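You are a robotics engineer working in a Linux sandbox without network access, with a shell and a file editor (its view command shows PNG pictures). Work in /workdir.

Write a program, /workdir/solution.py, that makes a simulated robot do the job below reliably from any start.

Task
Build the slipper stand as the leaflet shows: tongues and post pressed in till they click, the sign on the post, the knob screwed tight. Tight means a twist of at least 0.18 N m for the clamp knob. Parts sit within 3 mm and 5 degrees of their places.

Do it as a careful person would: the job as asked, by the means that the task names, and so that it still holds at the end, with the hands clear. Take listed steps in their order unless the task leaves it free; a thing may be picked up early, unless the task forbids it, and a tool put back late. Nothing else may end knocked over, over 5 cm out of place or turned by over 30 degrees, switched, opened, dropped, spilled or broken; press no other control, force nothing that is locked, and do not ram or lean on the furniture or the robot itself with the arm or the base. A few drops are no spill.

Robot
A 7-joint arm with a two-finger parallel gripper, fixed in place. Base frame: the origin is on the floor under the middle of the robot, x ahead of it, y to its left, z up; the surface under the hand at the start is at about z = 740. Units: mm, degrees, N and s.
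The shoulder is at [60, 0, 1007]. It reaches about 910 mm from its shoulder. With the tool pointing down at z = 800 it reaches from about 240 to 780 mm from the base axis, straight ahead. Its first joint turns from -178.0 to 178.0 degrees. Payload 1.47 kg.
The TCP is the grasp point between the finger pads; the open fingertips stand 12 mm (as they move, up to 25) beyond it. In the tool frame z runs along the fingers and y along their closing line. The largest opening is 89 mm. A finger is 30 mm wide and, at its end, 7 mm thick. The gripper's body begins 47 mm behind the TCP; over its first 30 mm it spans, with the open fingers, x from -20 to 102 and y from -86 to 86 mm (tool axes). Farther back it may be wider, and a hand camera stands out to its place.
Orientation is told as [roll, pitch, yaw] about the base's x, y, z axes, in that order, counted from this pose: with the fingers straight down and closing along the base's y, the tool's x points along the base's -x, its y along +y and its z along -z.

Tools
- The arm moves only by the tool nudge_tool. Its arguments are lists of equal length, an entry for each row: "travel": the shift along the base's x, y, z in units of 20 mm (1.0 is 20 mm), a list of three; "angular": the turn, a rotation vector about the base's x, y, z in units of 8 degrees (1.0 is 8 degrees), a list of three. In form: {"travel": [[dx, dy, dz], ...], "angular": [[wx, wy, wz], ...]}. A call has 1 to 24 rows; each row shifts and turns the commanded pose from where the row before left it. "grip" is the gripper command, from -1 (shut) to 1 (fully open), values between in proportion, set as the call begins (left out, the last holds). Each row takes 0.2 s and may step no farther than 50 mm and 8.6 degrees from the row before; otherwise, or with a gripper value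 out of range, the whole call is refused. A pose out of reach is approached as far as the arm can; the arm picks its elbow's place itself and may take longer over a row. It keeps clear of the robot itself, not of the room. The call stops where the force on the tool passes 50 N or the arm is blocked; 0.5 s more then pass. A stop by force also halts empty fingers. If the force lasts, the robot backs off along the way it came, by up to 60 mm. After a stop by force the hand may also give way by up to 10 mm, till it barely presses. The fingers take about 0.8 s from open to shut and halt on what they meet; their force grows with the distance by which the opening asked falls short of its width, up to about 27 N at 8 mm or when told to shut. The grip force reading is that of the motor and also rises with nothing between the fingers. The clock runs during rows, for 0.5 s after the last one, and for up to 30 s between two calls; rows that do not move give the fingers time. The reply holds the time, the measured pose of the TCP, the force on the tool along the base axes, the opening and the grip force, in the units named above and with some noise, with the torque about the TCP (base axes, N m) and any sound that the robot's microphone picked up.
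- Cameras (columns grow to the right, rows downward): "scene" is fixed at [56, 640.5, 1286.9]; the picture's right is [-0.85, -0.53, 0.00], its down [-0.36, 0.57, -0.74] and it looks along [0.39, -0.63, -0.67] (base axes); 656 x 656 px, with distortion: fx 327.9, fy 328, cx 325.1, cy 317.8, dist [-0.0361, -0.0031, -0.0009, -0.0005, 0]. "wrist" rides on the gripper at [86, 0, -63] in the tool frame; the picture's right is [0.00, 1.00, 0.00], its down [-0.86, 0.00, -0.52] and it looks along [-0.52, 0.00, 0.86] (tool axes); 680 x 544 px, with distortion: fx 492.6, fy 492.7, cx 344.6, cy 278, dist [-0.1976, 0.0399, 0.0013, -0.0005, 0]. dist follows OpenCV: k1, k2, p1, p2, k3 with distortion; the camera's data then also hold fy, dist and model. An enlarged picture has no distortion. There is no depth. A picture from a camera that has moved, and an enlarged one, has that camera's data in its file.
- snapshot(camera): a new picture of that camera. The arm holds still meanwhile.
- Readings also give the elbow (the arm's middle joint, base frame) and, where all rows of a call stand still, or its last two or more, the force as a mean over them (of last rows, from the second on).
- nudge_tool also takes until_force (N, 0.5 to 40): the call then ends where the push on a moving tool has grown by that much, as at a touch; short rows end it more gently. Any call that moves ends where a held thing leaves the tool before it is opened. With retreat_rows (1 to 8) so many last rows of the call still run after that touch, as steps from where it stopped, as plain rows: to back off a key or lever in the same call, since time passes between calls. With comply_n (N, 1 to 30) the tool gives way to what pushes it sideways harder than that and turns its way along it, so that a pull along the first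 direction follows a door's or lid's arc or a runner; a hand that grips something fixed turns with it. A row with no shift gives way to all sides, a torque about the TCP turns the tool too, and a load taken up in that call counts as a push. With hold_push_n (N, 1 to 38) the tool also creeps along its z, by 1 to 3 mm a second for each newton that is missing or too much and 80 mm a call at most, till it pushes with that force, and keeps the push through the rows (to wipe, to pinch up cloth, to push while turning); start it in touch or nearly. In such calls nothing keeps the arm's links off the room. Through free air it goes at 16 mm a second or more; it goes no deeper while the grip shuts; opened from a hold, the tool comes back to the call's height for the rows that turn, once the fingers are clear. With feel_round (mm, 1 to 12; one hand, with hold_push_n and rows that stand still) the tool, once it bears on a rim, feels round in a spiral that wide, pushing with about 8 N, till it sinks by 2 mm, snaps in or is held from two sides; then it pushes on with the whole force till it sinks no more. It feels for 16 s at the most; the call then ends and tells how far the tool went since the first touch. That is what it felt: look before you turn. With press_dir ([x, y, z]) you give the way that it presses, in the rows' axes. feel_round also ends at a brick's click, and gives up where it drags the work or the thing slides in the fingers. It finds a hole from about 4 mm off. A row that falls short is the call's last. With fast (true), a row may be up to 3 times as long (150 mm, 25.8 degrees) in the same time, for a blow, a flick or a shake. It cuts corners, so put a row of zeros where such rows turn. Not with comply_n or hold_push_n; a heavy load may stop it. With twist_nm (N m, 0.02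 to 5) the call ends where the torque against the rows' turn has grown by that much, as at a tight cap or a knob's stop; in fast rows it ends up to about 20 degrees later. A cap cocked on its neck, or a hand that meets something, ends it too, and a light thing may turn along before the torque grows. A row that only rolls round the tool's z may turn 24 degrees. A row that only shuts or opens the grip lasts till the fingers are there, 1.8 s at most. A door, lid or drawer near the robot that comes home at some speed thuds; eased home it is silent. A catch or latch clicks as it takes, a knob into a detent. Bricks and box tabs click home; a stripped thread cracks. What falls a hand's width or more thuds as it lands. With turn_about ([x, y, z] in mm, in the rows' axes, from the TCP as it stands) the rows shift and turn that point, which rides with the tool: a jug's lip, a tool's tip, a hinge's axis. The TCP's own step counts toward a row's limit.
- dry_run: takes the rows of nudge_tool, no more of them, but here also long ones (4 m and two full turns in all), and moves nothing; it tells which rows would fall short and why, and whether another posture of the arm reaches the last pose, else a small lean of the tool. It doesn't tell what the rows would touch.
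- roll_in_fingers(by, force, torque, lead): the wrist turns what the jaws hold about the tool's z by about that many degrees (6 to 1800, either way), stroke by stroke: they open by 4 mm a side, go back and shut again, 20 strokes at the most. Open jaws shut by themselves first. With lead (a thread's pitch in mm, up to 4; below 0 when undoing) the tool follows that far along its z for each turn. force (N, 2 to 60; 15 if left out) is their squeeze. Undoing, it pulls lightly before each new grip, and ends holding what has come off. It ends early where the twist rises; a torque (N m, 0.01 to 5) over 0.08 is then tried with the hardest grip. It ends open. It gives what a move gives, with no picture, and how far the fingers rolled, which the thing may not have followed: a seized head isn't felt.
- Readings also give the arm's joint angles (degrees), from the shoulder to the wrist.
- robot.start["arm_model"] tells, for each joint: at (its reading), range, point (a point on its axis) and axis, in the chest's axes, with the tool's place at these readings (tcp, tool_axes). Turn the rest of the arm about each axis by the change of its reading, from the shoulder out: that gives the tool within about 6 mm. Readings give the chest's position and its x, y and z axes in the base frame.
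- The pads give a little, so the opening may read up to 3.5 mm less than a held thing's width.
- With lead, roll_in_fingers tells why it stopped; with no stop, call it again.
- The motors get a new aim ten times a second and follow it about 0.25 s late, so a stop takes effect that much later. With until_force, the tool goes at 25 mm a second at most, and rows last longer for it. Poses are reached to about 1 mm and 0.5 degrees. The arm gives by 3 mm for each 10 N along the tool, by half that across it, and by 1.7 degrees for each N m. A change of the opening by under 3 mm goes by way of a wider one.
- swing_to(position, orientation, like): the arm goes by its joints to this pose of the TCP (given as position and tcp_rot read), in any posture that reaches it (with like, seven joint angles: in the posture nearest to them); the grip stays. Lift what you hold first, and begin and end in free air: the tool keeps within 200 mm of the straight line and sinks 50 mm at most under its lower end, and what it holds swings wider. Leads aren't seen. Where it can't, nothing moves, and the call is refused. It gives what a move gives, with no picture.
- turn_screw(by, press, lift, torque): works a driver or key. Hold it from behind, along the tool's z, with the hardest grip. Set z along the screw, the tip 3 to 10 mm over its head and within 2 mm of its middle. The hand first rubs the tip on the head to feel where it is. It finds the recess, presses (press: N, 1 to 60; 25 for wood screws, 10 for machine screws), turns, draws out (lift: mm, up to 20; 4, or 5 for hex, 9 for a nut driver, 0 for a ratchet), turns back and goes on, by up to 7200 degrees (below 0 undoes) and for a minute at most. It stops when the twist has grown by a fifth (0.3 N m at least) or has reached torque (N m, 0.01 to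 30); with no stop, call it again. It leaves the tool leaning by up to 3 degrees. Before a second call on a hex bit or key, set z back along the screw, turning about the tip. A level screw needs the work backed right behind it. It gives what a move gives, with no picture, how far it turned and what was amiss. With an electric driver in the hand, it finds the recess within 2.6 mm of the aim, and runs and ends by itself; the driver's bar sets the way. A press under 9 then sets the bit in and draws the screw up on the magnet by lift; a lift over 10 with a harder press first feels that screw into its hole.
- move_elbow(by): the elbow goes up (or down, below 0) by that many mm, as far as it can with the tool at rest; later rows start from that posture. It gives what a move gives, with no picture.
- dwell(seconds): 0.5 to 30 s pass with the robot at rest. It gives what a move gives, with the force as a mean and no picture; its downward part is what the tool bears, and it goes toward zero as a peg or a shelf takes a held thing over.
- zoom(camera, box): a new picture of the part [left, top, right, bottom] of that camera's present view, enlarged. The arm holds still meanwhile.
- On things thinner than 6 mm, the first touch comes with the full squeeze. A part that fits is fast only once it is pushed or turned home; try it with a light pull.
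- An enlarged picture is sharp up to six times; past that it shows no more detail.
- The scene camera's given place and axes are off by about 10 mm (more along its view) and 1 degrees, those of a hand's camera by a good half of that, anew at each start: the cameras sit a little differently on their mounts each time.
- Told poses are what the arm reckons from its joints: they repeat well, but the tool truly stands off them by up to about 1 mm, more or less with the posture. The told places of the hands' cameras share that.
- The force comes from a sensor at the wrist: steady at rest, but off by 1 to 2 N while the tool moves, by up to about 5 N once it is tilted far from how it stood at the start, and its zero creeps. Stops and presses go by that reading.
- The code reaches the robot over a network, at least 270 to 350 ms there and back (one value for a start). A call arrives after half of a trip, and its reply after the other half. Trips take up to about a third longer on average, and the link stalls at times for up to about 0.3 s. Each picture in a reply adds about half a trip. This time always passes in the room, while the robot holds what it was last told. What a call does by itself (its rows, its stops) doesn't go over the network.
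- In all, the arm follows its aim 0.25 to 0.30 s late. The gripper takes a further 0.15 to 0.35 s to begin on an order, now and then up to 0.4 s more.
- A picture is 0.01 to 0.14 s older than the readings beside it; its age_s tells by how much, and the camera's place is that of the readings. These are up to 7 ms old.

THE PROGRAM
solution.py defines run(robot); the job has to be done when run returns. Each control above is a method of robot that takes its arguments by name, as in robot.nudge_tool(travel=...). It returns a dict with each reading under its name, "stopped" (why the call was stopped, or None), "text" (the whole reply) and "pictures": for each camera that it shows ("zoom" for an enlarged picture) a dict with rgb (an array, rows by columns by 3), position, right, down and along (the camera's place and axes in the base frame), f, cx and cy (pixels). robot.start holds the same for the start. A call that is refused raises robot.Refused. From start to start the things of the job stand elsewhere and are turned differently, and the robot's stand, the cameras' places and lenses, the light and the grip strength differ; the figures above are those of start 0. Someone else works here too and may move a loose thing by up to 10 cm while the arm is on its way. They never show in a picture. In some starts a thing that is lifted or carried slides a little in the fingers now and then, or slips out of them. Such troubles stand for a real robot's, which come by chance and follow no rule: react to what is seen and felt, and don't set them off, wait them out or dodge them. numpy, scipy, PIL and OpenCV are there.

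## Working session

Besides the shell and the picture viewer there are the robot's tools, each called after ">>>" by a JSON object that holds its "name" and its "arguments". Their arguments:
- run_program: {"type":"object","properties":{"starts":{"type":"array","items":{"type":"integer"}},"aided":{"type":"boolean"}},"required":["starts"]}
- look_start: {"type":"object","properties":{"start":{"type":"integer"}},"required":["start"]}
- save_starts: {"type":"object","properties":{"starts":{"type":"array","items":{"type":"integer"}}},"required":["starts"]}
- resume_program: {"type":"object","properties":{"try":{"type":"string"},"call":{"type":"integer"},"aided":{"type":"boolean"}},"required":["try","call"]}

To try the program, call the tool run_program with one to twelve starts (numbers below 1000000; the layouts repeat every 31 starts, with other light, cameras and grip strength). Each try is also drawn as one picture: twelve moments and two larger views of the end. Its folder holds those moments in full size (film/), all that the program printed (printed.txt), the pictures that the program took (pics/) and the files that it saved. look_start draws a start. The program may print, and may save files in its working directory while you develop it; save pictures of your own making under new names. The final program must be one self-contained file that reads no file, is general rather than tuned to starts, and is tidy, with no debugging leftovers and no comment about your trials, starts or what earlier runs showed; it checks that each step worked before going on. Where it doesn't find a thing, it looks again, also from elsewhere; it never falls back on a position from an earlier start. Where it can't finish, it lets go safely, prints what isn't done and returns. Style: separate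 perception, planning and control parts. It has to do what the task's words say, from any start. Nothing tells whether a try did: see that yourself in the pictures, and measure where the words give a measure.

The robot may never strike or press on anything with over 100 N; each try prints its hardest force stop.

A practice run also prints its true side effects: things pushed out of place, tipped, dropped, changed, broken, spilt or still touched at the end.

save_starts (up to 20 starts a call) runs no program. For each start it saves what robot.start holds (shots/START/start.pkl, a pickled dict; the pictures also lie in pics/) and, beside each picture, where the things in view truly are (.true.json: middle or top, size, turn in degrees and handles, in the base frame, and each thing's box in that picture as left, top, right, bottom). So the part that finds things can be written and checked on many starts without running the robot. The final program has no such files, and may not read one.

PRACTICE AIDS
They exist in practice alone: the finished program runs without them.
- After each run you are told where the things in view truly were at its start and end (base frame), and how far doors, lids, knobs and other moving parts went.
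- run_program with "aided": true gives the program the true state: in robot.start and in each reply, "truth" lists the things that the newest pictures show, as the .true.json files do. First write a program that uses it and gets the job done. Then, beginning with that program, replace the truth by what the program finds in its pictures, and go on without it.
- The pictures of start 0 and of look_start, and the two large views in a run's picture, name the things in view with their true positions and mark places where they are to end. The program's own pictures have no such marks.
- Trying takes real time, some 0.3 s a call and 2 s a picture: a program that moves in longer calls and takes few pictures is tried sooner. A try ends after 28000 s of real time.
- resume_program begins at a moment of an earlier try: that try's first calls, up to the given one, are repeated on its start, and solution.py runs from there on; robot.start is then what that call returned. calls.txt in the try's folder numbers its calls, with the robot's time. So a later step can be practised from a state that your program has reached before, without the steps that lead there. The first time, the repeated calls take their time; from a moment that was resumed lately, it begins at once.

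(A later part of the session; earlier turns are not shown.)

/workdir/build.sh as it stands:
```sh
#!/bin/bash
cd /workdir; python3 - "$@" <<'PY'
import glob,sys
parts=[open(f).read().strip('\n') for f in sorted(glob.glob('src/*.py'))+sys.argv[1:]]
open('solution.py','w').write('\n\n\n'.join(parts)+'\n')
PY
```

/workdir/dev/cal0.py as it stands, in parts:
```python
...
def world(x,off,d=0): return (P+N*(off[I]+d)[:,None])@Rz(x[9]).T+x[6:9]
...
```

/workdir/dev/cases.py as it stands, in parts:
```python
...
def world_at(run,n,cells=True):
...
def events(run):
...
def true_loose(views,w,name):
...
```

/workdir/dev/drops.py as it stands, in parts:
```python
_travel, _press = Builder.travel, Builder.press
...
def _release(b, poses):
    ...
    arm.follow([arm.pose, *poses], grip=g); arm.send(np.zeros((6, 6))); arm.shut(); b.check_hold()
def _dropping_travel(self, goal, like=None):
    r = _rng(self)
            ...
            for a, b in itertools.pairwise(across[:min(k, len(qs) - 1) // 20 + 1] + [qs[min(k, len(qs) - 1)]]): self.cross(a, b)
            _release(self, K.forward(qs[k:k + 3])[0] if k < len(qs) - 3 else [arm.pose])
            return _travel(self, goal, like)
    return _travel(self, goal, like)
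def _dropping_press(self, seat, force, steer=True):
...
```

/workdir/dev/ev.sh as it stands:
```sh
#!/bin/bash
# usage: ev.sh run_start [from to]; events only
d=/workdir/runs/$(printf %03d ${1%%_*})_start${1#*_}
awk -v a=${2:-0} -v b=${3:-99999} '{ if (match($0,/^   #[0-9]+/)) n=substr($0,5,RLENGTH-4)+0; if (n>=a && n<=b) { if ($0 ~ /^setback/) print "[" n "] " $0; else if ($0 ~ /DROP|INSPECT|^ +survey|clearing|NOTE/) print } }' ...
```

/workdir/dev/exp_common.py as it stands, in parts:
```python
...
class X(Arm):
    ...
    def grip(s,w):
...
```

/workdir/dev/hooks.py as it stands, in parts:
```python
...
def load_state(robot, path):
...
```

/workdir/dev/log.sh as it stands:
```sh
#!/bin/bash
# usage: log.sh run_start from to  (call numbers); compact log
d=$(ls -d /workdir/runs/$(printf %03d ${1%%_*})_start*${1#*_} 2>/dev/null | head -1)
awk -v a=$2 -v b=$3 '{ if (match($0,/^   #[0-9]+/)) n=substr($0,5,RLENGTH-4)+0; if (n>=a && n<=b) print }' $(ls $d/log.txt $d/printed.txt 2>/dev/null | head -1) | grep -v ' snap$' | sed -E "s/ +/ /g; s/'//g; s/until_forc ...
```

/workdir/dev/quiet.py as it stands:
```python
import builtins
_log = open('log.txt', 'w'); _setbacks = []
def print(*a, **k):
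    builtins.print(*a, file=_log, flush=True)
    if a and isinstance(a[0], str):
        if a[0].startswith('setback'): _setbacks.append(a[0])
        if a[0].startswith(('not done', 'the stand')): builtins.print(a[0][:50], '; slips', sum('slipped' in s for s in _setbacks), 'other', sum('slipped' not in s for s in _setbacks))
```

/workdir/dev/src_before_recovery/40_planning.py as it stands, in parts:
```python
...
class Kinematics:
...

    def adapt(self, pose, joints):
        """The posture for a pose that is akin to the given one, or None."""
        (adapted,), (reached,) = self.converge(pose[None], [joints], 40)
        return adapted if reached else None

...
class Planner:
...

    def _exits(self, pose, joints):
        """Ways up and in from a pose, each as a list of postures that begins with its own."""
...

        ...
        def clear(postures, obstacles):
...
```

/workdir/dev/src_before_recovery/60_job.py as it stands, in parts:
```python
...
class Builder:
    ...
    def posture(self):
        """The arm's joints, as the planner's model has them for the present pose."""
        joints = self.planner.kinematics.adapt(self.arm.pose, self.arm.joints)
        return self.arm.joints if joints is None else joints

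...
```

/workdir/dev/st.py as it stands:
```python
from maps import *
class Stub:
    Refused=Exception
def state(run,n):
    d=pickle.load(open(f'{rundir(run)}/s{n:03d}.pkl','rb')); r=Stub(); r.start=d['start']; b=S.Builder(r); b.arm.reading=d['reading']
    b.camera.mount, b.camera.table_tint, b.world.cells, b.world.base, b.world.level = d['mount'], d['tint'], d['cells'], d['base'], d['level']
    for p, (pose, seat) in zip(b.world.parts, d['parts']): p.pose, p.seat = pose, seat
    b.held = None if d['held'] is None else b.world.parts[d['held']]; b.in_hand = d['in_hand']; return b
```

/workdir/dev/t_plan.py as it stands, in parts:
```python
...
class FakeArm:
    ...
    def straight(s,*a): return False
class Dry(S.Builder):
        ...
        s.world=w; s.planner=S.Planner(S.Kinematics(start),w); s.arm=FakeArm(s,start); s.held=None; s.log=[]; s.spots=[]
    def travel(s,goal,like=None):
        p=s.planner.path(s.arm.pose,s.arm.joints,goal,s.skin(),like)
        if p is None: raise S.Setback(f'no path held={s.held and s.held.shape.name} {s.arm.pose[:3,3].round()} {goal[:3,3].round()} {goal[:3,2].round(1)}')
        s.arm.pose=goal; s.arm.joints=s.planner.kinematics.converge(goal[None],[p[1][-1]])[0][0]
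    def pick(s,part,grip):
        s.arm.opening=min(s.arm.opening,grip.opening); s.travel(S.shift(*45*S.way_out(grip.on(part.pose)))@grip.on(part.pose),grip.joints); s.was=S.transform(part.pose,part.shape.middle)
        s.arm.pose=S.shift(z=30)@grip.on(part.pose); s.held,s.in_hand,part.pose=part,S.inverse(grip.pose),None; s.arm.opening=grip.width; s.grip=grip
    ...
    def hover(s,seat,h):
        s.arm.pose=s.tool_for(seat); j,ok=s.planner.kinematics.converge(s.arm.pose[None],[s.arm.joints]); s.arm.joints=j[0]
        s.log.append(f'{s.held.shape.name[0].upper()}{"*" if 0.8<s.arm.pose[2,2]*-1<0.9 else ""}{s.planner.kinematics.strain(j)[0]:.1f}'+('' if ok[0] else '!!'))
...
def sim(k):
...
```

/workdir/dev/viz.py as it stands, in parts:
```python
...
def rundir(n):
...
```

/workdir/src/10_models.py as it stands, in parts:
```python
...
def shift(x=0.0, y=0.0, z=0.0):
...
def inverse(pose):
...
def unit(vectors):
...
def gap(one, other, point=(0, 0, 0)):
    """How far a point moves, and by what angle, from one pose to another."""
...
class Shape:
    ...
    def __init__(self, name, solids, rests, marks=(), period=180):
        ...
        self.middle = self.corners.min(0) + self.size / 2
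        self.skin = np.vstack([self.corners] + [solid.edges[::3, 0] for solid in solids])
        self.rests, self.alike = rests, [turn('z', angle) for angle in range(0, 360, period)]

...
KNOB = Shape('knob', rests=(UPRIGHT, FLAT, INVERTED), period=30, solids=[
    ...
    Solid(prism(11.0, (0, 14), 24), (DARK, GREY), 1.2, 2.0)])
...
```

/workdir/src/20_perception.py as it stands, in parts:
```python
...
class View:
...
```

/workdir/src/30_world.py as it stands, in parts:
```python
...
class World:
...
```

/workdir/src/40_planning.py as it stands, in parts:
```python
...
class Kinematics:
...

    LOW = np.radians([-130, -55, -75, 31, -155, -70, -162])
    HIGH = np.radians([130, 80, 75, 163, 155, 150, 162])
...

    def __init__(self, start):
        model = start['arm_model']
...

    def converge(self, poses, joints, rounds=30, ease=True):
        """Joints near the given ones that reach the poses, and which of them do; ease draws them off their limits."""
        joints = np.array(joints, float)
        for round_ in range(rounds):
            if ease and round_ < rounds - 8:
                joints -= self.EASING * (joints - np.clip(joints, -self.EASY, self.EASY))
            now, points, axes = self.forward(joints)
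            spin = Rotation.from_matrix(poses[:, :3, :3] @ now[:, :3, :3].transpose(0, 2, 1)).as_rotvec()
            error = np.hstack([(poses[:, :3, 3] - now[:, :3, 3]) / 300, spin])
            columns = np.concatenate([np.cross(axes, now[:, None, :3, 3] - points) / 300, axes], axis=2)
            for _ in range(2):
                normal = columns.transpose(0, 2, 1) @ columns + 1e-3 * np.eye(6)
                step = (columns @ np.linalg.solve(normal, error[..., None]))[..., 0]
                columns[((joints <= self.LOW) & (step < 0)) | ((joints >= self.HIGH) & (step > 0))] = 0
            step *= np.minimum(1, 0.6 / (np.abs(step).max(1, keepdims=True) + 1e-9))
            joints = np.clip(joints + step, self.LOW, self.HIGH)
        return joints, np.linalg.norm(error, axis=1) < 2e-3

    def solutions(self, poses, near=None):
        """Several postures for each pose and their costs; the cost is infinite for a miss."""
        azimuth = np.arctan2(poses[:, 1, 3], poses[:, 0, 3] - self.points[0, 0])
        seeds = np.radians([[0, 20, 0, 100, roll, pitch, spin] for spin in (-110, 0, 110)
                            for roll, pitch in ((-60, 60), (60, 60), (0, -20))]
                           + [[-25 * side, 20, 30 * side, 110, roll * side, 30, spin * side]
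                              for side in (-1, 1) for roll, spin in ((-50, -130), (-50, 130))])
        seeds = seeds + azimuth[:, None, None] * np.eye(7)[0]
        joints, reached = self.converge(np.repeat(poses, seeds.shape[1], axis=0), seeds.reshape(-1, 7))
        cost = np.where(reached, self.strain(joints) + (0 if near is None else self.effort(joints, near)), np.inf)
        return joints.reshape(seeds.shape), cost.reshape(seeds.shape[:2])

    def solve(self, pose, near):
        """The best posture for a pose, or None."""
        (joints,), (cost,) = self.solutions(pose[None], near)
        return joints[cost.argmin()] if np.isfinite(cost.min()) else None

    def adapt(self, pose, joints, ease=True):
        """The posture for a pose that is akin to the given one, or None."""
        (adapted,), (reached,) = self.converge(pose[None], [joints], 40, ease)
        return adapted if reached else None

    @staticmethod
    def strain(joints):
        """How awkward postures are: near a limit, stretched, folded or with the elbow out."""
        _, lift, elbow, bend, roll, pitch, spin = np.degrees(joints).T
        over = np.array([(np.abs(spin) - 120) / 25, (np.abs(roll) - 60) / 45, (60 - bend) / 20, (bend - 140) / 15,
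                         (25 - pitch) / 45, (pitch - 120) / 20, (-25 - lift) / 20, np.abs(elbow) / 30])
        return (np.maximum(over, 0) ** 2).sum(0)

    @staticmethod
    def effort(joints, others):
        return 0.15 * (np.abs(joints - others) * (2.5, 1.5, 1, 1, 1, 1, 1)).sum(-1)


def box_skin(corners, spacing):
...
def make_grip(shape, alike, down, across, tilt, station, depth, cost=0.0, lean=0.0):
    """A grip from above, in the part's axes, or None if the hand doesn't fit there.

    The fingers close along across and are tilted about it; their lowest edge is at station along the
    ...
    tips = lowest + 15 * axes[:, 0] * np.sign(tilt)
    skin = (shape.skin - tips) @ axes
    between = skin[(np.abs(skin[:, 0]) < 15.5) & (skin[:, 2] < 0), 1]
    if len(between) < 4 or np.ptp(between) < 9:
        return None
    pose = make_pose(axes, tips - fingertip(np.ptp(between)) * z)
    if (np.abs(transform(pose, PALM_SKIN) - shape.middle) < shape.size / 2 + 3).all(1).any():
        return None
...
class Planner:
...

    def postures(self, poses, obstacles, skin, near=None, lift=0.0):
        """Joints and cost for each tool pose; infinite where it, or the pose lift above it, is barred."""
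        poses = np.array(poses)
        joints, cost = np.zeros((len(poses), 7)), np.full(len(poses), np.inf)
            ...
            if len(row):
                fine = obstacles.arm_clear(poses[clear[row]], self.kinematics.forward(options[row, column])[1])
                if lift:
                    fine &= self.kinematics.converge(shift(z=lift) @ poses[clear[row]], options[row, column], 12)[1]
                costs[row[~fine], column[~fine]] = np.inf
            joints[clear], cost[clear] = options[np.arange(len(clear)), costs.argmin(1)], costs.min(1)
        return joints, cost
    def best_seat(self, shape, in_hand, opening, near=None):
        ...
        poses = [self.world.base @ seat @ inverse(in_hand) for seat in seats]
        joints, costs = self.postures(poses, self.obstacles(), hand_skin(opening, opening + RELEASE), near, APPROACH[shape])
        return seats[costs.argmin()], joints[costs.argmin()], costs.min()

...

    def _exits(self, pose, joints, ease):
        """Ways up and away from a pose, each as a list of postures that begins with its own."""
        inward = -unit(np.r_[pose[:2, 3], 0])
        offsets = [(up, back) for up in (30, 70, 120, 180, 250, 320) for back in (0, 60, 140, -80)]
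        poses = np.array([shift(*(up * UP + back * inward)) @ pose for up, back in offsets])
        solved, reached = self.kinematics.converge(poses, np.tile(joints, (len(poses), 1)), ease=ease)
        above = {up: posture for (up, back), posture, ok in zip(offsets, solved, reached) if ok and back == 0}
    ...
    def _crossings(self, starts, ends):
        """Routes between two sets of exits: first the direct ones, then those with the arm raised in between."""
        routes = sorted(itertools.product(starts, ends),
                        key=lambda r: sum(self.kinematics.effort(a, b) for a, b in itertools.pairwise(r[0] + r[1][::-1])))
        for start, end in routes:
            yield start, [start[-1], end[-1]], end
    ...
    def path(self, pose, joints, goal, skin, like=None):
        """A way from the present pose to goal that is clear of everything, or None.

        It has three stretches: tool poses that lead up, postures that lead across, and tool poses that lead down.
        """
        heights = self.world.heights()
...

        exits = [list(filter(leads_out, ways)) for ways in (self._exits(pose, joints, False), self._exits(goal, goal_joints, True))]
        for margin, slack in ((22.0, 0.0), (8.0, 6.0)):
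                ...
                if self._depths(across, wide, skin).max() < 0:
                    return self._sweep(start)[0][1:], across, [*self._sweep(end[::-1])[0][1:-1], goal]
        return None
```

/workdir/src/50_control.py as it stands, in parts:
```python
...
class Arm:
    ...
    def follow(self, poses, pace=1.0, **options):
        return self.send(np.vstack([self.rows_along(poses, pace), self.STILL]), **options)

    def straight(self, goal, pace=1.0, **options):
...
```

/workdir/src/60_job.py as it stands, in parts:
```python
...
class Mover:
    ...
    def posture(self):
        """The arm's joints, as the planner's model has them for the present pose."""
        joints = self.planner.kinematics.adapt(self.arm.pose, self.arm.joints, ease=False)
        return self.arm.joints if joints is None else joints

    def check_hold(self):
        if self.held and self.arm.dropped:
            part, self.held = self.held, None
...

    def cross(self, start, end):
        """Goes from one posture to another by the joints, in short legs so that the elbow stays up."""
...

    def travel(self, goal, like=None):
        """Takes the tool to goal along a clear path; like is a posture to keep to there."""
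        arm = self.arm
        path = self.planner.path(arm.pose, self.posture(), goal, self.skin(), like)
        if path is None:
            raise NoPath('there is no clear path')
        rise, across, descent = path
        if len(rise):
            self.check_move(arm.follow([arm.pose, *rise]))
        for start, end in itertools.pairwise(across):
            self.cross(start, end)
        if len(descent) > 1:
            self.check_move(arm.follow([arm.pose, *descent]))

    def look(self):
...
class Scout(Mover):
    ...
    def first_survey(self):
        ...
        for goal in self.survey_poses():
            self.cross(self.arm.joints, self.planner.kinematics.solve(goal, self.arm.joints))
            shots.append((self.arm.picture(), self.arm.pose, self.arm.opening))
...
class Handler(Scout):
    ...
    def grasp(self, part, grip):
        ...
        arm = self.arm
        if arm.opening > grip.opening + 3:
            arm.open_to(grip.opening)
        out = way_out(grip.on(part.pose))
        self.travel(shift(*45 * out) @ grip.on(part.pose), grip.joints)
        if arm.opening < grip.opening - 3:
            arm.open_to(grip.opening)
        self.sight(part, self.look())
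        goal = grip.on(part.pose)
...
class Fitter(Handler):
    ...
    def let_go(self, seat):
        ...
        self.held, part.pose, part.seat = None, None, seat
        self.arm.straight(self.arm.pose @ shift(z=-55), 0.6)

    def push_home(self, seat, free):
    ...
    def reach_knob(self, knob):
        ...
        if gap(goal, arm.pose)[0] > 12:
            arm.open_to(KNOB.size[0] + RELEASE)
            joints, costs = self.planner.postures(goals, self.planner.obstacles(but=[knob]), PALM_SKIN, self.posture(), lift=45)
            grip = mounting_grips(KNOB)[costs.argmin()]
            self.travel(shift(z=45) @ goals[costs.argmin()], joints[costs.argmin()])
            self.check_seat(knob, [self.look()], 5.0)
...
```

```bash
cd /workdir; cp -r src /tmp/src_021; python3 - <<'E'
import re
p='src/40_planning.py'; s=open(p).read()
a=s.index("    LOW = np.radians"); b=s.index("    def __init__(self, start):")
s=s[:a]+'''    LOW = np.radians([-160, -60, -125, 20, -165, -80, -168])
    HIGH = np.radians([160, 85, 125, 168, 165, 160, 168])
    IDLE_STEPS = np.array([0, -0.06, 0.06, -0.2, 0.2])

'''+s[b:]
a=s.index("    def converge("); b=s.index("    def solve(self")
s=s[:a]+'''    def converge(self, poses, joints, rounds=30, ease=True):
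        """Joints near the given ones that reach the poses, and which of them do.

        With ease, the one motion that leaves the tool where it is goes to lessen the strain.
        """
        joints = np.array(joints, float)
        idle = np.tile([0.5, 0.1, -0.7, 0.0, 0.4, 0.1, -0.2], (len(joints), 1))[..., None]
        for round_ in range(rounds):
            now, points, axes = self.forward(joints)
            spin = Rotation.from_matrix(poses[:, :3, :3] @ now[:, :3, :3].transpose(0, 2, 1)).as_rotvec()
            error = np.hstack([(poses[:, :3, 3] - now[:, :3, 3]) / 300, spin])[..., None]
            columns = np.concatenate([np.cross(axes, now[:, None, :3, 3] - points) / 300, axes], axis=2)
            for again in (False, True):
                rows = columns.transpose(0, 2, 1)
                steps = columns @ np.linalg.solve(rows @ columns + 1e-3 * np.eye(6), np.concatenate([error, rows @ idle], axis=2))
                step = steps[..., 0]
                if not again:
                    idle = unit(idle[..., 0] - steps[..., 1])[..., None]
                    columns[((joints <= self.LOW) & (step < 0)) | ((joints >= self.HIGH) & (step > 0))] = 0
            joints += step * np.minimum(1, 0.6 / (np.abs(step).max(1, keepdims=True) + 1e-9))
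            if ease and 3 < round_ < rounds - 5:
                trials = joints + self.IDLE_STEPS[:, None, None] * idle[..., 0]
                joints = trials[self.strain(trials).argmin(0), np.arange(len(joints))]
            joints = np.clip(joints, self.LOW, self.HIGH)
        return joints, np.linalg.norm(error, axis=(1, 2)) < 2e-3

    def solutions(self, poses, near=None):
        """Several postures for each pose and their costs; the cost is infinite for a miss."""
        azimuth = np.arctan2(poses[:, 1, 3], poses[:, 0, 3] - self.points[0, 0])
        seeds = np.radians([[0, 20, 0, 100, roll, pitch, spin] for spin in (-110, 0, 110)
                            for roll, pitch in ((-60, 60), (60, 60), (0, -20))]
                           + [[-60 * side, 30, 60 * side, 130, 70 * side, -30 * flip, spin]
                              for side in (-1, 1) for flip in (-1, 1) for spin in (-100, 100)])
        seeds = seeds + azimuth[:, None, None] * np.eye(7)[0]
        joints, reached = self.converge(np.repeat(poses, seeds.shape[1], axis=0), seeds.reshape(-1, 7))
        cost = np.where(reached, self.strain(joints) + (0 if near is None else self.effort(joints, near)), np.inf)
        return joints.reshape(seeds.shape), cost.reshape(seeds.shape[:2])

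'''+s[b:]
a=s.index("    @staticmethod\n    def strain"); b=s.index("    @staticmethod\n    def effort")
s=s[:a]+'''    @staticmethod
    def strain(joints):
        """How awkward postures are: near a limit, stretched, folded, with the elbow out or the wrist straight.

        With a straight wrist two of its joints are in line, and the arm cannot hold the tool steady.
        """
        _, lift, swivel, bend, roll, pitch, spin = np.moveaxis(np.degrees(joints), -1, 0)
        over = np.array([(np.abs(spin) - 120) / 25, (np.abs(roll) - 70) / 45, (60 - bend) / 18, (bend - 145) / 12,
                         (25 - np.abs(pitch)) / 6, -pitch / 70, (pitch - 120) / 20, (-25 - lift) / 20,
                         np.abs(swivel) / 80, np.abs(lift * np.sin(np.radians(swivel))) / 22])
        return (np.maximum(over, 0) ** 2).sum(0)

'''+s[b:]
open(p,'w').write(s)
E
./build.sh; cat > dev/t_ik.py <<'E'
from st import *
import time
b=state('21_168',647); K=b.planner.kinematics
t=time.time(); seats=b.world.free_seats(b.held.shape)
poses=np.array([b.world.base@s@S.inverse(b.in_hand) for s in seats]); J,C=K.solutions(poses); print(time.time()-t)
for p,j,c in zip(poses,J,C):
    print(p[:3,3].round(),p[:3,2].round(2))
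    for i in np.argsort(c)[:17]: print('   ',i,np.degrees(j[i]).round(),c[i].round(2))
E
cd dev; python3 t_ik.py
```

```text
0.01913905143737793
[538. -63. 854.] [ 0.59 -0.05 -0.81]
    1 [  44.   16.  -67.  143.  -75.  -23. -112.] 1.39
    13 [  44.   16.  -67.  143.  -74.  -23. -112.] 1.39
    15 [  43.   15.  -67.  143.  -74.  -23. -113.] 1.39
    9 [  43.   15.  -67.  143.  -74.  -23. -113.] 1.39
    11 [  43.   15.  -67.  143.  -74.  -22. -113.] 1.39
    14 [-68.  19.  76. 143.  74. -23. 105.] 1.89
    12 [-68.  20.  76. 143.  75. -23. 104.] 1.89
    16 [-68.  19.  75. 143.  74. -22. 105.] 1.89
    6 [-68.  19.  75. 143.  74. -22. 105.] 1.89
    10 [-68.  19.  75. 143.  74. -22. 105.] 1.9
    0 [ -30.    9.   13.  130. -137.   -8.  -54.] 10.46
    2 [ -29.    9.   13.  130. -138.   -8.  -52.] 10.47
    7 [-15.   9.  16. 130. 136.  -8.  47.] 10.49
    4 [-16.   9.  17. 130. 137.  -8.  46.] 10.49
    5 [-15.   9.  16. 130. 135.  -8.  48.] 10.49
    3 [ -32.    9.   15.  131. -132.   -7.  -59.] 10.51
    8 [-17.   9.  17. 129. 140.  -8.  43.] 10.52
[579. -66. 854.] [-0.59  0.05 -0.81]
    3 [ -7.  51.  -0.  61.  -1. 104.  -2.] 0.0
    2 [ -7.  51.   0.  61.  -1. 104.  -2.] 0.0
    1 [ -7.  51.  -0.  61.  -1. 104.  -2.] 0.0
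    8 [ -7.  51.   0.  61.  -1. 104.  -2.] 0.0
    10 [ -7.  51.  -0.  61.  -1. 104.  -2.] 0.0
    13 [ -7.  51.   0.  61.  -1. 104.  -2.] 0.0
    4 [ -7.  51.   0.  61.  -1. 104.  -2.] 0.0
    6 [ -7.  51.   1.  61.  -1. 104.  -1.] 0.0
    14 [ -6.  51.  -1.  61.  -1. 104.  -2.] 0.0
    5 [ -7.  51.   1.  61.  -2. 104.  -1.] 0.0
    9 [ -7.  51.   1.  61.  -2. 104.  -1.] 0.0
    0 [   8.   84. -101.   27.   84.  137.  -21.] inf
    7 [ -9.  74.  13.  20. -12. 126.   1.] inf
    11 [   4.   56.  -15.   63. -165.  -80. -168.] inf
    12 [   3.   56.  -21.   65. -165.  -80.  168.] inf
    15 [ -16.   56.   21.   66.  163.  -80. -168.] inf
    16 [-16.  57.  13.  62. 165. -80. 168.] inf
```

```bash
cd /workdir; python3 - <<'E'
p='src/40_planning.py'; s=open(p).read()
def rep(a,b,n=1):
    global s
    assert s.count(a)>=1,a
    s=s.replace(a,b)
rep('''    def adapt(self, pose, joints, ease=True):
        """The posture for a pose that is akin to the given one, or None."""
        (adapted,), (reached,) = self.converge(pose[None], [joints], 40, ease)
''','''    def adapt(self, pose, joints):
        """The posture for a pose that is nearest to the given one, or None."""
        (adapted,), (reached,) = self.converge(pose[None], [joints], ease=False)
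''')
rep('''    def postures(self, poses, obstacles, skin, near=None, lift=0.0):
        """Joints and cost for each tool pose; infinite where it, or the pose lift above it, is barred."""
''','''    def postures(self, poses, obstacles, skin, near=None, lift=0.0, back=0.0):
        """Joints and cost for each tool pose, which the tool must be able to leave upwards by lift and backwards by back.

        The cost is infinite where the pose is barred.
        """
''')
rep('''                fine = obstacles.arm_clear(poses[clear[row]], self.kinematics.forward(options[row, column])[1])
                if lift:
                    fine &= self.kinematics.converge(shift(z=lift) @ poses[clear[row]], options[row, column], 12)[1]
                costs[row[~fine], column[~fine]] = np.inf
''','''                at, held = poses[clear[row]], options[row, column]
                costs[row, column] += np.where(obstacles.arm_clear(at, self.kinematics.forward(held)[1]), 0, np.inf)
                for away in [shift(z=lift) @ at] * bool(lift) + [at @ shift(z=-back)] * bool(back):
                    there, reached = self.kinematics.converge(away, held, 10, ease=False)
                    worsening = np.maximum(self.kinematics.strain(there) - self.kinematics.strain(held), 0)
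                    costs[row, column] += np.where(reached, worsening / 3, np.inf)
''')
rep('''        joints, costs = self.postures(poses, self.obstacles(), hand_skin(opening, opening + RELEASE), near, APPROACH[shape])
''','''        skin = hand_skin(opening, opening + RELEASE)
        joints, costs = self.postures(poses, self.obstacles(), skin, near, lift=APPROACH[shape], back=30)
''')
rep("def _exits(self, pose, joints, ease):","def _exits(self, pose, joints):")
rep("np.tile(joints, (len(poses), 1)), ease=ease)","np.tile(joints, (len(poses), 1)), ease=False)")
rep("(self._exits(pose, joints, False), self._exits(goal, goal_joints, True))","(self._exits(pose, joints), self._exits(goal, goal_joints))")
rep('''        routes = sorted(itertools.product(starts, ends),
                        key=lambda r: sum(self.kinematics.effort(a, b) for a, b in itertools.pairwise(r[0] + r[1][::-1])))
''','''        def toil(route):
            postures = np.array(route[0] + route[1][::-1])
            strain = self.kinematics.strain(np.array([route[0][-1], route[1][-1]])).sum()
            return self.kinematics.effort(postures[1:], postures[:-1]).sum() + 0.1 * strain

        routes = sorted(itertools.product(starts, ends), key=toil)
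''')
rep('''    if len(between) < 4 or np.ptp(between) < 9:
        return None
''','''    around = skin[(np.abs(skin[:, 0]) < 15.5 - 9) & (skin[:, 2] < 0), 1]
    if len(around) < 4 or np.ptp(around) < max(9, np.ptp(between) - 2.5):
        return None
''')
open(p,'w').write(s)

p='src/60_job.py'; s=open(p).read()
rep("adapt(self.arm.pose, self.arm.joints, ease=False)","adapt(self.arm.pose, self.arm.joints)")
rep('''    def travel(self, goal, like=None):
        """Takes the tool to goal along a clear path; like is a posture to keep to there."""
        arm = self.arm
        path = self.planner.path(arm.pose, self.posture(), goal, self.skin(), like)
''','''    def travel(self, goal, like=None, opening=None):
        """Takes the tool to goal along a clear path.

        like is a posture to keep to there; empty fingers go to opening as soon as they are clear.
        """
        arm = self.arm
        path = self.planner.path(arm.pose, self.posture(), goal, self.skin() if opening is None else hand_skin(opening), like)
''')
rep('''            self.check_move(arm.follow([arm.pose, *rise]))
''','''            self.check_move(arm.follow([arm.pose, *rise]))
        if opening is not None and abs(arm.opening - opening) > 3:
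            arm.open_to(opening)
''')
rep('''        if arm.opening > grip.opening + 3:
            arm.open_to(grip.opening)
        out = way_out(grip.on(part.pose))
        self.travel(shift(*45 * out) @ grip.on(part.pose), grip.joints)
        if arm.opening < grip.opening - 3:
            arm.open_to(grip.opening)
''','''        out = way_out(grip.on(part.pose))
        self.travel(shift(*45 * out) @ grip.on(part.pose), grip.joints, grip.opening)
''')
rep('''            arm.open_to(KNOB.size[0] + RELEASE)
''','')
rep("self.travel(shift(z=45) @ goals[costs.argmin()], joints[costs.argmin()])","self.travel(shift(z=45) @ goals[costs.argmin()], joints[costs.argmin()], KNOB.size[0] + RELEASE)")
rep('''        self.arm.straight(self.arm.pose @ shift(z=-55), 0.6)
''','''        aways = [self.arm.pose @ shift(z=-back) for back in (55, 40, 25)]
        self.arm.straight(next((pose for pose in aways if self.within_reach(pose)), aways[-1]), 0.6)
''')
rep('''    def check_hold(self):
''','''    def within_reach(self, pose):
        return self.planner.kinematics.adapt(pose, self.posture()) is not None

    def check_hold(self):
''')
open(p,'w').write(s)

p='src/50_control.py'; s=open(p).read()
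rep('''        return self.send(np.vstack([self.rows_along(poses, pace), self.STILL]), **options)
''','''        """Goes along the poses, and gives an arm that lags some more time."""
        arrived = self.send(np.vstack([self.rows_along(poses, pace), self.STILL]), **options)
        if arrived and 'hold_push_n' not in options and gap(self.pose, poses[-1])[0] > 3.5:
            return self.send(np.tile(self.STILL, (3, 1)))
        return arrived
''')
open(p,'w').write(s)

p='dev/drops.py'; s=open(p).read()
rep("def _dropping_travel(self, goal, like=None):","def _dropping_travel(self, goal, like=None, opening=None):")
rep("    return _travel(self, goal, like)\ndef","    return _travel(self, goal, like, opening)\ndef")
open(p,'w').write(s)
p='dev/t_plan.py'; s=open(p).read()
rep("def travel(s,goal,like=None):","def travel(s,goal,like=None,opening=None):\n        if opening: s.arm.opening=opening")
rep("s.arm.joints=s.planner.kinematics.converge(goal[None],[p[1][-1]])[0][0]","s.arm.joints=s.planner.kinematics.converge(goal[None],[p[1][-1]],ease=False)[0][0]")
rep("s.arm.opening=min(s.arm.opening,grip.opening); s.travel(S.shift(*45*S.way_out(grip.on(part.pose)))@grip.on(part.pose),grip.joints)","s.travel(S.shift(*45*S.way_out(grip.on(part.pose)))@grip.on(part.pose),grip.joints,grip.opening)")
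rep("converge(s.arm.pose[None],[s.arm.joints])","converge(s.arm.pose[None],[s.arm.joints],ease=False)")
rep('''{s.planner.kinematics.strain(j)[0]:.1f}\'''','''{s.planner.kinematics.strain(j)[0]:.1f}/{np.degrees(j[0,5]):.0f}\'''')
open(p,'w').write(s)
E
cat > dev/r1.py <<'E'
def run(robot):
    b = load_state(robot, '/workdir/runs/021_start168/s647.pkl')
    b.plug()
E
./build.sh dev/hooks.py dev/r1.py dev/quiet.py; grep -n "^647\|^ *647" runs/021_start168/calls.txt | head -2
```

```text
647:647 1595.9 s nudge_tool
```

>>> {"name": "resume_program", "arguments": {"try": "021_start168", "call": 647, "aided": true}}

```text
start 168: the program ran to its end; ended at 1626 s after 13 calls; force stops 0; side effects: none; picture: runs/022_start168/film.png
truly, at the start (base frame, mm): slipper stand base middle [606.0, -1.0, 753.0], turned -95.0 degrees; slipper sign middle [403.0, 22.0, 758.0], turned -111.0 degrees; short tongue middle [680.0, -303.0, 746.0], turned -80.0 degrees; short tongue middle [578.0, 164.0, 746.0], turned -92.0 degrees; long tongue middle [678.0, 240.0, 746.0], turned -90.0 degrees; long tongue middle [648.0, -197.0, 746.0], turned -96.0 degrees; stand post middle [745.0, 0.0, 749.0], turned -179.0 degrees; clamp knob middle [520.0, -214.0, 754.0], turned -71.0 degrees
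truly, at the end (base frame, mm): slipper stand base middle [606.0, -1.0, 753.0], turned -95.0 degrees; slipper sign middle [403.0, 22.0, 758.0], turned -111.0 degrees; short tongue middle [569.0, 68.0, 815.0], turned 84.0 degrees; short tongue middle [558.0, -63.0, 815.0], turned -96.0 degrees; long tongue middle [642.0, -70.0, 840.0], turned -96.0 degrees; long tongue middle [653.0, 61.0, 840.0], turned -96.0 degrees; stand post middle [606.0, -1.0, 876.0], turned 84.0 degrees; clamp knob middle [521.0, -214.0, 754.0], turned -72.0 degrees; small nine tile middle [500.0, 355.0, 749.0], turned -78.0 degrees; slipper stand leaflet middle [886.0, -278.0, 873.0], turned -90.0 degrees; small two tile middle [575.0, 355.0, 749.0], turned -65.0 degrees
```

```bash
cd /workdir; dev/log.sh 22_168 640 690 230
```

```text
 #648 n11 [399.2, 205.2, 1046.8] [0.0, 54.0, 144.6] mf: [-0.42, -0.58, 0.44] w: 44.0 q: [52.0, -19.1, 6.2, 135.8, -54.0, 76.4, 113.4] 
 #649 swing0 [440.5, 164.3, 1038.0] [34.5, 31.7, -162.4] force: [-0.3, -0.5, 0.1] w: 44.0 q: [51.6, -21.7, -6.2, 136.7, -52.5, 67.1, 60.8] 
 #650 swing0 [475.3, 118.2, 1032.0] [38.2, 5.1, -127.8] force: [-0.3, -0.4, -0.1] w: 44.0 q: [50.0, -24.1, -17.3, 137.5, -50.6, 58.2, 7.8] 
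 #651 swing0 [504.6, 65.6, 1028.5] [31.6, -14.3, -91.4] force: [-0.1, -0.6, -0.1] w: 44.0 q: [44.8, -25.9, -25.4, 138.7, -47.7, 47.7, -45.5] 
 #652 swing0 [526.0, 5.3, 1027.0] [19.5, -27.6, -50.8] force: [-0.2, -1.0, 0.3] w: 44.0 q: [43.9, -28.3, -37.1, 139.6, -45.8, 38.8, -98.1] 
 #653 swing0 [538.1, -62.4, 1025.1] [-0.2, -36.1, -4.9] force: [-0.4, -0.6, -0.4] w: 44.0 q: [43.0, -30.8, -48.8, 140.5, -44.7, 29.7, -150.6] 
 #654 n6 [537.6, -62.6, 905.5] [0.4, -35.8, -5.4] mf: [-0.13, -0.51, 0.13] w: 44.0 q: [46.7, -9.2, -62.7, 148.9, -46.4, 0.5, -146.8] 
 fit feel_out short tongue d [-0.8 -0.97 -1.67 -0.65 -0.32 1.54] seen 0.80 agree 0.95
 fit check_base base d [-2.74 -2.19 -0.55 -0.01 0.01 0.08] seen 0.34 agree 0.88
 #656 n5 {uf: 8} [535.1, -61.0, 876.9] [0.3, -36.9, -6.3] mf: [-0.93, -0.74, 0.22] w: 44.0 q: [46.2, 1.0, -64.1, 150.3, -48.3, -10.6, -141.0] 
 fit feel_out short tongue d [ 0.44 -0.28 0.39 -0.01 -0.2 -0.39] seen 0.79 agree 0.96
 fit check_base base d [ 0.1 0.26 -0.17 -0. 0.01 0.01] seen 0.33 agree 0.96
 #658 n13 {uf: 6.0} [537.3, -61.0, 853.6] [0.3, -37.0, -6.4] force: [0.0, -1.7, -0.3] w: 44.0 q: [35.6, 8.7, -54.1, 150.0, -47.4, -17.8, -139.2] heard: snap STOPPED
 #659 n1 {grip: 0.35} [537.2, -60.3, 854.1] [0.2, -36.8, -6.3] mf: [0.15, -1.74, 0.28] w: 60.1 q: [36.4, 8.4, -54.5, 150.1, -47.0, -17.3, -139.4] 
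 #660 n6 [504.1, -57.1, 898.2] [0.1, -36.9, -6.1] mf: [-0.43, -0.37, 0.57] w: 60.1 q: [81.8, 16.4, -107.7, 143.1, -98.3, -25.0, -87.8] 
```

```bash
cd /workdir; ./build.sh; cd dev; (timeout 560 python3 t_plan.py 4 8 9 10 12 13 22 23 29 3 0 25 2>&1 | cut -c1-200)
```

```text
multiprocessing.pool.RemoteTraceback: 
"""
Traceback (most recent call last):
  File "/workdir/dev/t_plan.py", line 62, in sim
    b.lay_out()
    ~~~~~~~~~^^
  File "/workdir/solution.py", line 1900, in lay_out
    if part.pose is not None and later.taking(double, self.posture()) is None:
                                 ~~~~~~~~~~~~^^^^^^^^^^^^^^^^^^^^^^^^
  File "/workdir/solution.py", line 1286, in taking
    finals = self.final_grips(part.shape)
  File "/workdir/solution.py", line 1241, in final_grips
    grip.cost += self.best_seat(shape, inverse(grip.pose), grip.width)[2]
    ^^^^^^^^^
AttributeError: 'NoneType' object has no attribute 'cost'
"""

The above exception was the direct cause of the following exception:

Traceback (most recent call last):
  File "/workdir/dev/t_plan.py", line 72, in <module>
    with Pool(2) as P: R=P.map(sim,ks,1)
                         ~~~~~^^^^^^^^^^
AttributeError: 'NoneType' object has no attribute 'cost'
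```

```bash
cd /workdir; python3 - <<'E'
p='src/40_planning.py'; s=open(p).read()
def rep(a,b,n=1):
    global s
    assert s.count(a)>=1,a
    s=s.replace(a,b)
rep('''    skin = (shape.skin - tips) @ axes
    between = skin[(np.abs(skin[:, 0]) < 15.5) & (skin[:, 2] < 0), 1]
    around = skin[(np.abs(skin[:, 0]) < 15.5 - 9) & (skin[:, 2] < 0), 1]
    if len(around) < 4 or np.ptp(around) < max(9, np.ptp(between) - 2.5):
        return None
''','''    x, y, beyond = ((shape.edge_points - tips) @ axes).T
    between, around = (y[(np.abs(x) < 15.5 + more) & (beyond < more)] for more in (0, 6))
    if len(between) < 8 or np.ptp(between) < max(9, np.ptp(around) - 3):
        return None
''')
rep('''    """A grip from above, in the part's axes, or None if the hand doesn't fit there.
''','''    """A grip from above, in the part's axes, or None if the hand doesn't fit there or would squeeze the part out.
''')
rep("(25 - np.abs(pitch)) / 6,","(32 - np.abs(pitch)) / 8,")
rep('''        """A way from the present pose to goal that is clear of everything, or None.

        It has three stretches: tool poses that lead up, postures that lead across, and tool poses that lead down.
        """''','''        """A way from the present pose to goal that is clear of everything, or None.

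        It is given as two lists of postures: those that lead out into the open, and those that lead on from there.
        """''')
rep("return self._sweep(start)[0][1:], across, [*self._sweep(end[::-1])[0][1:-1], goal]","return start, across + end[-2::-1]")
rep("for up in (30, 70, 120, 180, 250, 320)","for up in (35, 90, 160, 240, 320)")
open(p,'w').write(s)

p='src/10_models.py'; s=open(p).read()
rep('''        self.skin = np.vstack([self.corners] + [solid.edges[::3, 0] for solid in solids])
''','''        self.edge_points = np.vstack([solid.edges[:, 0] for solid in solids])
        self.skin = np.vstack([self.corners, self.edge_points[::3]])
''')
open(p,'w').write(s)

p='src/60_job.py'; s=open(p).read()
a=s.index("    def cross(self"); b=s.index("    def travel(self")
s=s[:a]+'''    def swing_through(self, postures):
        """Goes from one posture to the next by the joints, in legs so short that the arm keeps to the plan."""
        arm, kinematics = self.arm, self.planner.kinematics
        for start, end in itertools.pairwise(postures):
            legs = int(np.ceil(np.degrees(np.abs(end - start).max()) / 60))
            for before, after in itertools.pairwise(np.linspace(start, end, legs + 1)):
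                poses = kinematics.forward(np.linspace(before, after, 12))[0]
                arrived = arm.swing(poses[-1], after)
                self.check_move(arm.follow([arm.pose, *poses[1:]]) if arrived is None else arrived)

'''+s[b:]
rep('''        rise, across, descent = path
        if len(rise):
            self.check_move(arm.follow([arm.pose, *rise]))
''','''        self.swing_through(path[0])
''')
rep('''        for start, end in itertools.pairwise(across):
            self.cross(start, end)
        if len(descent) > 1:
            self.check_move(arm.follow([arm.pose, *descent]))
''','''        self.swing_through(path[1])
''')
rep("self.cross(self.arm.joints, self.planner.kinematics.solve(goal, self.arm.joints))","self.swing_through([self.arm.joints, self.planner.kinematics.solve(goal, self.arm.joints)])")
rep('''    def within_reach(self, pose):
        return self.planner.kinematics.adapt(pose, self.posture()) is not None

''','')
rep('''        aways = [self.arm.pose @ shift(z=-back) for back in (55, 40, 25)]
        self.arm.straight(next((pose for pose in aways if self.within_reach(pose)), aways[-1]), 0.6)
''','''        postures = [self.planner.kinematics.adapt(self.arm.pose @ shift(z=-back), self.posture()) for back in (0, 25, 55)]
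        self.swing_through([posture for posture in postures if posture is not None])
''')
open(p,'w').write(s)

p='dev/drops.py'; s=open(p).read()
a=s.index("            rise, across, descent = path"); b=s.index("            _release(self, K.f")
s=s[:a]+'''            rise, across = path; K = self.planner.kinematics; arm = self.arm
            self.swing_through(rise)
            qs = np.vstack([np.linspace(a, b, 20) for a, b in itertools.pairwise(across)]); k = int(r.integers(2, len(qs) + 4))
            self.swing_through(across[:min(k, len(qs) - 1) // 20 + 1] + [qs[min(k, len(qs) - 1)]])
'''+s[b:]
open(p,'w').write(s)
E
./build.sh;  cd dev; (timeout 560 python3 t_plan.py 4 8 9 10 12 13 22 23 29 3 0 25 2>&1 | cut -c1-200)
```

```text
(no output)
```

```bash
cd /workdir; pgrep -af t_plan; grep -n "swing_through\|def cross" src/60_job.py | head -20; grep -n "edge_points" src/*.py; ./build.sh; cd dev; cat > t_prof.py <<'E'
import cProfile,pstats,sys
from t_plan import *
pr=cProfile.Profile(); pr.enable(); r=sim(int(sys.argv[1])); pr.disable(); print(r[0])
pstats.Stats(pr).sort_stats('cumtime').print_stats(16)
E
timeout 500 python3 t_prof.py 13 2>&1 | cut -c1-170 | tail -28
```

```text
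40:    def swing_through(self, postures):
59:        self.swing_through(path[0])
62:        self.swing_through(path[1])
100:            self.swing_through([self.arm.joints, self.planner.kinematics.solve(goal, self.arm.joints)])
424:        self.swing_through([posture for posture in postures if posture is not None])
src/10_models.py:168:        self.edge_points = np.vstack([solid.edges[:, 0] for solid in solids])
src/10_models.py:169:        self.skin = np.vstack([self.corners, self.edge_points[::3]])
src/40_planning.py:191:    x, y, beyond = ((shape.edge_points - tips) @ axes).T
13 l>224 L1.2/-25 l>193 L2.6/-21 p>311 P2.1/-23 s>123 S1.5/-31 s>45(c1.6,o26) S3.7/-28 S0.0/71 K0.0/76 123s
         10777958 function calls (10771039 primitive calls) in 122.638 seconds

   Ordered by: cumulative time
   List reduced from 378 to 16 due to restriction <16>

   ncalls  tottime  percall  cumtime  percall filename:lineno(function)
        1    0.004    0.004  122.638  122.638 /workdir/dev/t_plan.py:57(sim)
       23    0.009    0.000  110.149    4.789 /workdir/solution.py:1284(taking)
       14    0.065    0.005   97.727    6.981 /workdir/solution.py:1303(relay)
      279    0.097    0.000   94.919    0.340 /workdir/solution.py:1207(postures)
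      776   24.726    0.032   93.406    0.120 /workdir/solution.py:989(converge)
        7    0.000    0.000   81.309   11.616 /workdir/solution.py:2079(mount)
        7    0.000    0.000   75.399   10.771 /workdir/solution.py:1871(take)
      268    0.038    0.000   72.505    0.271 /workdir/solution.py:1015(solutions)
       28    0.000    0.000   69.452    2.480 /workdir/solution.py:1878(<genexpr>)
       14    0.012    0.001   44.474    3.177 /workdir/solution.py:1321(_carry)
        1    0.000    0.000   41.180   41.180 /workdir/solution.py:1888(lay_out)
    18190   26.370    0.001   28.587    0.002 /workdir/solution.py:975(forward)
      105    0.005    0.000   10.722    0.102 /workdir/solution.py:1228(best_seat)
       24    0.007    0.000   10.681    0.445 /workdir/dev/t_plan.py:37(travel)
```

```bash
cd /workdir; python3 - <<'E'
p='src/40_planning.py'; s=open(p).read()
def rep(a,b,n=1):
    global s
    assert s.count(a)>=1,a
    s=s.replace(a,b)
rep('''                           + [[-60 * side, 30, 60 * side, 130, 70 * side, -30 * flip, spin]
                              for side in (-1, 1) for flip in (-1, 1) for spin in (-100, 100)])
''','''                           + [[-60 * side, 30, 60 * side, 130, 70 * side, -30, 100 * side] for side in (-1, 1)])
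''')
rep("rounds=30, ease=True","rounds=28, ease=True")
open(p,'w').write(s)
E
./build.sh; cd dev; python3 t_ik.py | head -14; export OMP_NUM_THREADS=1 OPENBLAS_NUM_THREADS=1; cp ../solution.py /tmp/sol_plan.py; nohup python3 t_plan.py > /tmp/plan1.txt 2>&1 &
```

```text
0.033074140548706055
[538. -63. 854.] [ 0.59 -0.05 -0.81]
    1 [  48.   21.  -73.  142.  -77.  -27. -108.] 2.15
    9 [  49.   22.  -74.  142.  -77.  -28. -107.] 2.15
    10 [-71.  25.  79. 142.  77. -27. 100.] 2.7
    6 [-71.  25.  79. 142.  77. -27. 100.] 2.7
    2 [ -32.    9.   15.  131. -133.   -7.  -59.] 11.38
    3 [ -33.    9.   15.  131. -132.   -7.  -59.] 11.38
    8 [-14.   8.  16. 131. 133.  -8.  51.] 11.38
    7 [-14.   8.  15. 131. 132.  -7.  52.] 11.38
    5 [-14.   8.  16. 131. 133.  -8.  50.] 11.38
    4 [-13.   8.  15. 131. 131.  -7.  53.] 11.39
    0 [ -30.    9.   13.  130. -137.   -8.  -54.] 11.4
[579. -66. 854.] [-0.59  0.05 -0.81]
```

```bash
cd /workdir; cat dev/viz.py dev/maps.py | head -70; for r in 155 157 158 160 162 167 168 177 180 156 165 179; do echo "== $r"; dev/ev.sh 21_$r | grep -c " I "; done 2>/dev/null | paste - - | tr '\n' ' '
```

```text
import numpy as np, cv2, pickle, json, sys
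sys.path.insert(0,'/workdir')
import solution as S
np.set_printoptions(suppress=True,precision=2,linewidth=200)
PAL=np.array([[60,110,60],[230,230,230],[60,150,210],[200,120,255],[230,120,30],[20,20,220],[0,255,255],[120,120,120],[0,0,0]],np.uint8)
def tool_of(o): return S.make_pose(S.Rotation.from_euler('xyz',o['tcp_rot'],degrees=True).as_matrix()@np.diag([-1.,1,-1]),o['position'])
def draw(v,things=(),others=(),labels=False):
    im=PAL[v.labels].copy() if labels else np.clip(v.image[...,::-1]*130/v.level,0,255).astype(np.uint8).copy()
    im[~v.usable]//=2
    for sh,p in things:
        e=S.Edges(v,sh,p,others,1.5)
        for u,o,f,s in zip(e.pixels,e.offset,e.found,e.scale):
            cv2.circle(im,tuple((u*8).astype(int)),10,(0,255,0) if abs(o)<max(.7*s,1.2) and f>.5 else (0,0,255),-1,cv2.LINE_AA,3)
    return im
def tiles(ims,cols,w,out='a'):
    ims=[cv2.resize(i,(w,int(i.shape[0]*w/i.shape[1])),interpolation=cv2.INTER_AREA) for i in ims]
    while len(ims)%cols: ims.append(ims[0]*0)
    cv2.imwrite(f'/workdir/pics/{out}.png',np.vstack([np.hstack(ims[i:i+cols]) for i in range(0,len(ims),cols)]))
NAMES={'base':'stand base','long tongue':'long tongue','short tongue':'short tongue','post':'stand post','sign':'sign','knob':'knob'}
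SH={s.name:s for s in (S.BASE,S.LONG,S.SHORT,S.POST,S.SIGN,S.KNOB)}
import glob
def rundir(n):
    a,b=str(n).split('_'); return f'/workdir/runs/{int(a):03d}_start{b}'
def load(run,n,final=True):
    d=pickle.load(open(f'{rundir(run)}/v{n:03d}.pkl','rb')); cam=S.Camera(); cam.mount=d['mount']; cam.table_tint=d['tint']
    if d['tint'] is None:
        for f in sorted(glob.glob(f'{rundir(run)}/v*.pkl')):
            e=pickle.load(open(f,'rb'))
            if e['tint'] is not None: cam.table_tint=e['tint']; break
        else: cam.learn_colours([d['pic']])
    v=S.View(cam,d['pic'],tool_of(dict(tcp_rot=d['rot'],position=d['pos'])),d['w']); v.d=d
    v.things=[(SH[n],p) for n,p in d['things']]; v.load=[(SH[d['held']],v.tool@d['in_hand'])] if d['held'] else []
    return v
def show(v,labels=False):
    im=draw(v,labels=labels); al=v.things+v.load
    for t in al:
        e=S.Edges(v,t[0],t[1],[o for o in al if o is not t],1.5)
        for u,o,f,s in zip(e.pixels,e.offset,e.found,e.scale):
            cv2.circle(im,tuple((u*8).astype(int)),10,(0,255,0) if abs(o)<max(.7*s,1.2) and f>.5 else (0,0,255),-1,cv2.LINE_AA,3)
    return im
from viz import *
def world_of(f):
    d=pickle.load(open(f,'rb')); w=S.World(d['level']); w.cells=d['cells']; w.base=d['base']
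    for p,(pose,seat) in zip(w.parts,d['parts']): p.pose,p.seat=pose,seat
    return w,d
def draw_world(w,extra=()):
    im=np.array([[40,40,40],[90,150,90],[90,130,130],[30,30,200]],np.uint8)[w.cells]
    h=w.stamp(np.zeros(w.CELLS,np.float32),w.things()); im[h>0]=np.clip((h[h>0]-740)*4+100,0,255)[:,None]
    h=w.stamp(np.zeros(w.CELLS,np.float32),extra); im[h>0]=(255,200,0)
    return im[::-1,::-1].copy()
if __name__=='__main__':
    tiles([draw_world(world_of(sorted(glob.glob(rundir(r)+'/s*.pkl'))[0])[0]) for r in sys.argv[1:]],2,800)
== 155	58 == 157	28 == 158	17 == 160	41 == 162	16 == 167	63 == 168	15 == 177	24 == 180	12 == 156	12 == 165	9 == 179	9 
```

```bash
cd /workdir/dev; cat > t_set.py <<'E'
from cases import *
runs=['21_%d'%k for k in (155,156,157,158,160,162,165,167,168,177,179,180)]+['20_%d'%k for k in (128,132,133,153)]
out=[]
for r in runs:
    for e in events(r):
        if e[0]!='inspect' or len(e[2])<2: continue
        D=[pickle.load(open(f'{rundir(r)}/v{n:03d}.pkl','rb')) for n in e[2]]
        class V: pass
        vs=[]
        for d in D: v=V(); v.d=d; vs.append(v)
        w=world_at(r,e[2][-1]); T=true_loose(vs,w,e[3])
        T=sorted(T,key=lambda t:np.linalg.norm(np.array(t['centre'])[:2]-e[4][:2]))
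        dist=np.linalg.norm(np.array(T[0]['centre'])[:2]-e[4][:2]) if T else 999
        out.append(dict(run=r,snaps=e[2],name=e[3],place=e[4],found=e[5],truth=T,dist=dist))
pickle.dump(out,open('/tmp/inspects.pkl','wb'))
print(len(out),sum(o['dist']<110 for o in out)); print([o for o in out if o['dist']<110 and 10<o['truth'][0]['tilt']<80][0])
import collections
print(collections.Counter((o['name'],o['dist']<110,o['found']) for o in out))
E
python3 t_set.py
```

```text
233 148
{'run': '21_155', 'snaps': [303, 306, 310, 313], 'name': 'short tongue', 'place': array([650.,  23., 816.]), 'found': False, 'truth': [{'name': 'short tongue', 'centre': [650.0, 64.0, 827.0], 'size': [44.0, 12.0, 131.0], 'yaw': -55.0, 'tilt': 25, 'foot_top_z': [765.0, 890.0]}], 'dist': np.float64(41.0)}
Counter({('long tongue', np.True_, True): 49, ('short tongue', np.True_, True): 38, ('post', np.False_, False): 27, ('post', np.True_, True): 24, ('sign', np.False_, False): 19, ('knob', np.False_, False): 18, ('sign', np.False_, True): 16, ('long tongue', np.True_, False): 16, ('short tongue', np.True_, False): 14, ('sign', np.True_, True): 5, ('long tongue', np.False_, False): 3, ('post', np.True_, False): 1, ('knob', np.True_, True): 1, ('short tongue', np.False_, True): 1, ('post', np.False_, True): 1})
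```

```bash
cd /workdir/dev; cat > t_set2.py <<'E'
from cases import *
C=pickle.load(open('/tmp/inspects.pkl','rb')); 
for r in sorted({c['run'] for c in C}):
    L=[l for l in open(rundir(r)+'/log.txt') if l.startswith('  inspect')]
    ev=[e for e in events(r) if e[0]=='inspect']
    for l,e in zip(L,ev):
        for c in C:
            if c['run']==r and c['snaps']==e[2]:
                a=re.findall(r'array\(\[(.*?)\]\)',l); c['got']=np.array(eval(a[-1])) if c['found'] else None; c['time']=float(l.split()[1][:-1])
pickle.dump(C,open('/tmp/inspects.pkl','wb'))
seen=set()
for i,c in enumerate(C):
    t=c['truth'][0] if c['truth'] else None
    err=min(np.linalg.norm(c['got']-t['centre']) for t in c['truth']) if c['found'] and t else None
    bad=(c['dist']<110 and (err is None or err>4)) or (c['dist']>=110 and c['found'] and (err is None or err>4))
    key=(c['run'],c['name'],t and tuple(t['centre']),bad)
    if bad and key not in seen: print(i,c['run'],c['snaps'][-1],len(c['snaps']),c['name'][:5],'d%.0f'%c['dist'],t and (t['centre'],t['tilt']),'err',None if err is None else round(err,1), '' if t or not c['found'] else c['got'])
    seen.add(key)
print(len({(c['run'],c['name'],tuple(c['truth'][0]['centre'])) for c in C if c['dist']<110}), np.mean([c['time'] for c in C]))
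E
python3 t_set2.py
```

```text
2 21_155 313 4 short d41 ([650.0, 64.0, 827.0], 25) err None 
41 21_157 105 4 long  d3 ([536.0, 116.0, 746.0], 90) err 4.4 
45 21_157 423 4 short d3 ([598.0, 130.0, 746.0], 90) err 4.2 
48 21_157 594 4 sign d6 ([501.0, -58.0, 752.0], 90) err 9.6 
51 21_157 717 4 sign d835 ([352.0, -318.0, 752.0], 90) err 835.6 
59 21_158 209 4 long  d2 ([608.0, 50.0, 772.0], 90) err None 
62 21_158 451 2 sign d419 ([470.0, 107.0, 758.0], 0) err 401.6 
76 21_160 156 4 long  d19 ([490.0, 85.0, 850.0], 10) err None 
107 21_162 117 4 short d21 ([612.0, -360.0, 746.0], 90) err None 
111 21_162 276 4 long  d81 ([750.0, -138.0, 797.0], 72) err None 
113 21_162 305 4 post d58 ([755.0, -61.0, 749.0], 90) err 32.2 
115 21_162 356 4 post d66 ([755.0, -60.0, 749.0], 90) err None 
132 21_167 128 4 long  d43 ([462.0, -53.0, 772.0], 90) err None 
136 21_167 293 3 long  d63 ([405.0, -151.0, 772.0], 90) err None 
176 21_168 239 4 post d4 ([667.0, -219.0, 770.0], 93) err 4.7 
194 21_177 451 4 sign d857 ([503.0, -278.0, 758.0], 0) err 902.9 
213 21_180 102 4 post d126 ([755.0, -210.0, 749.0], 90) err 360.2 
103 8.25107296137339
```

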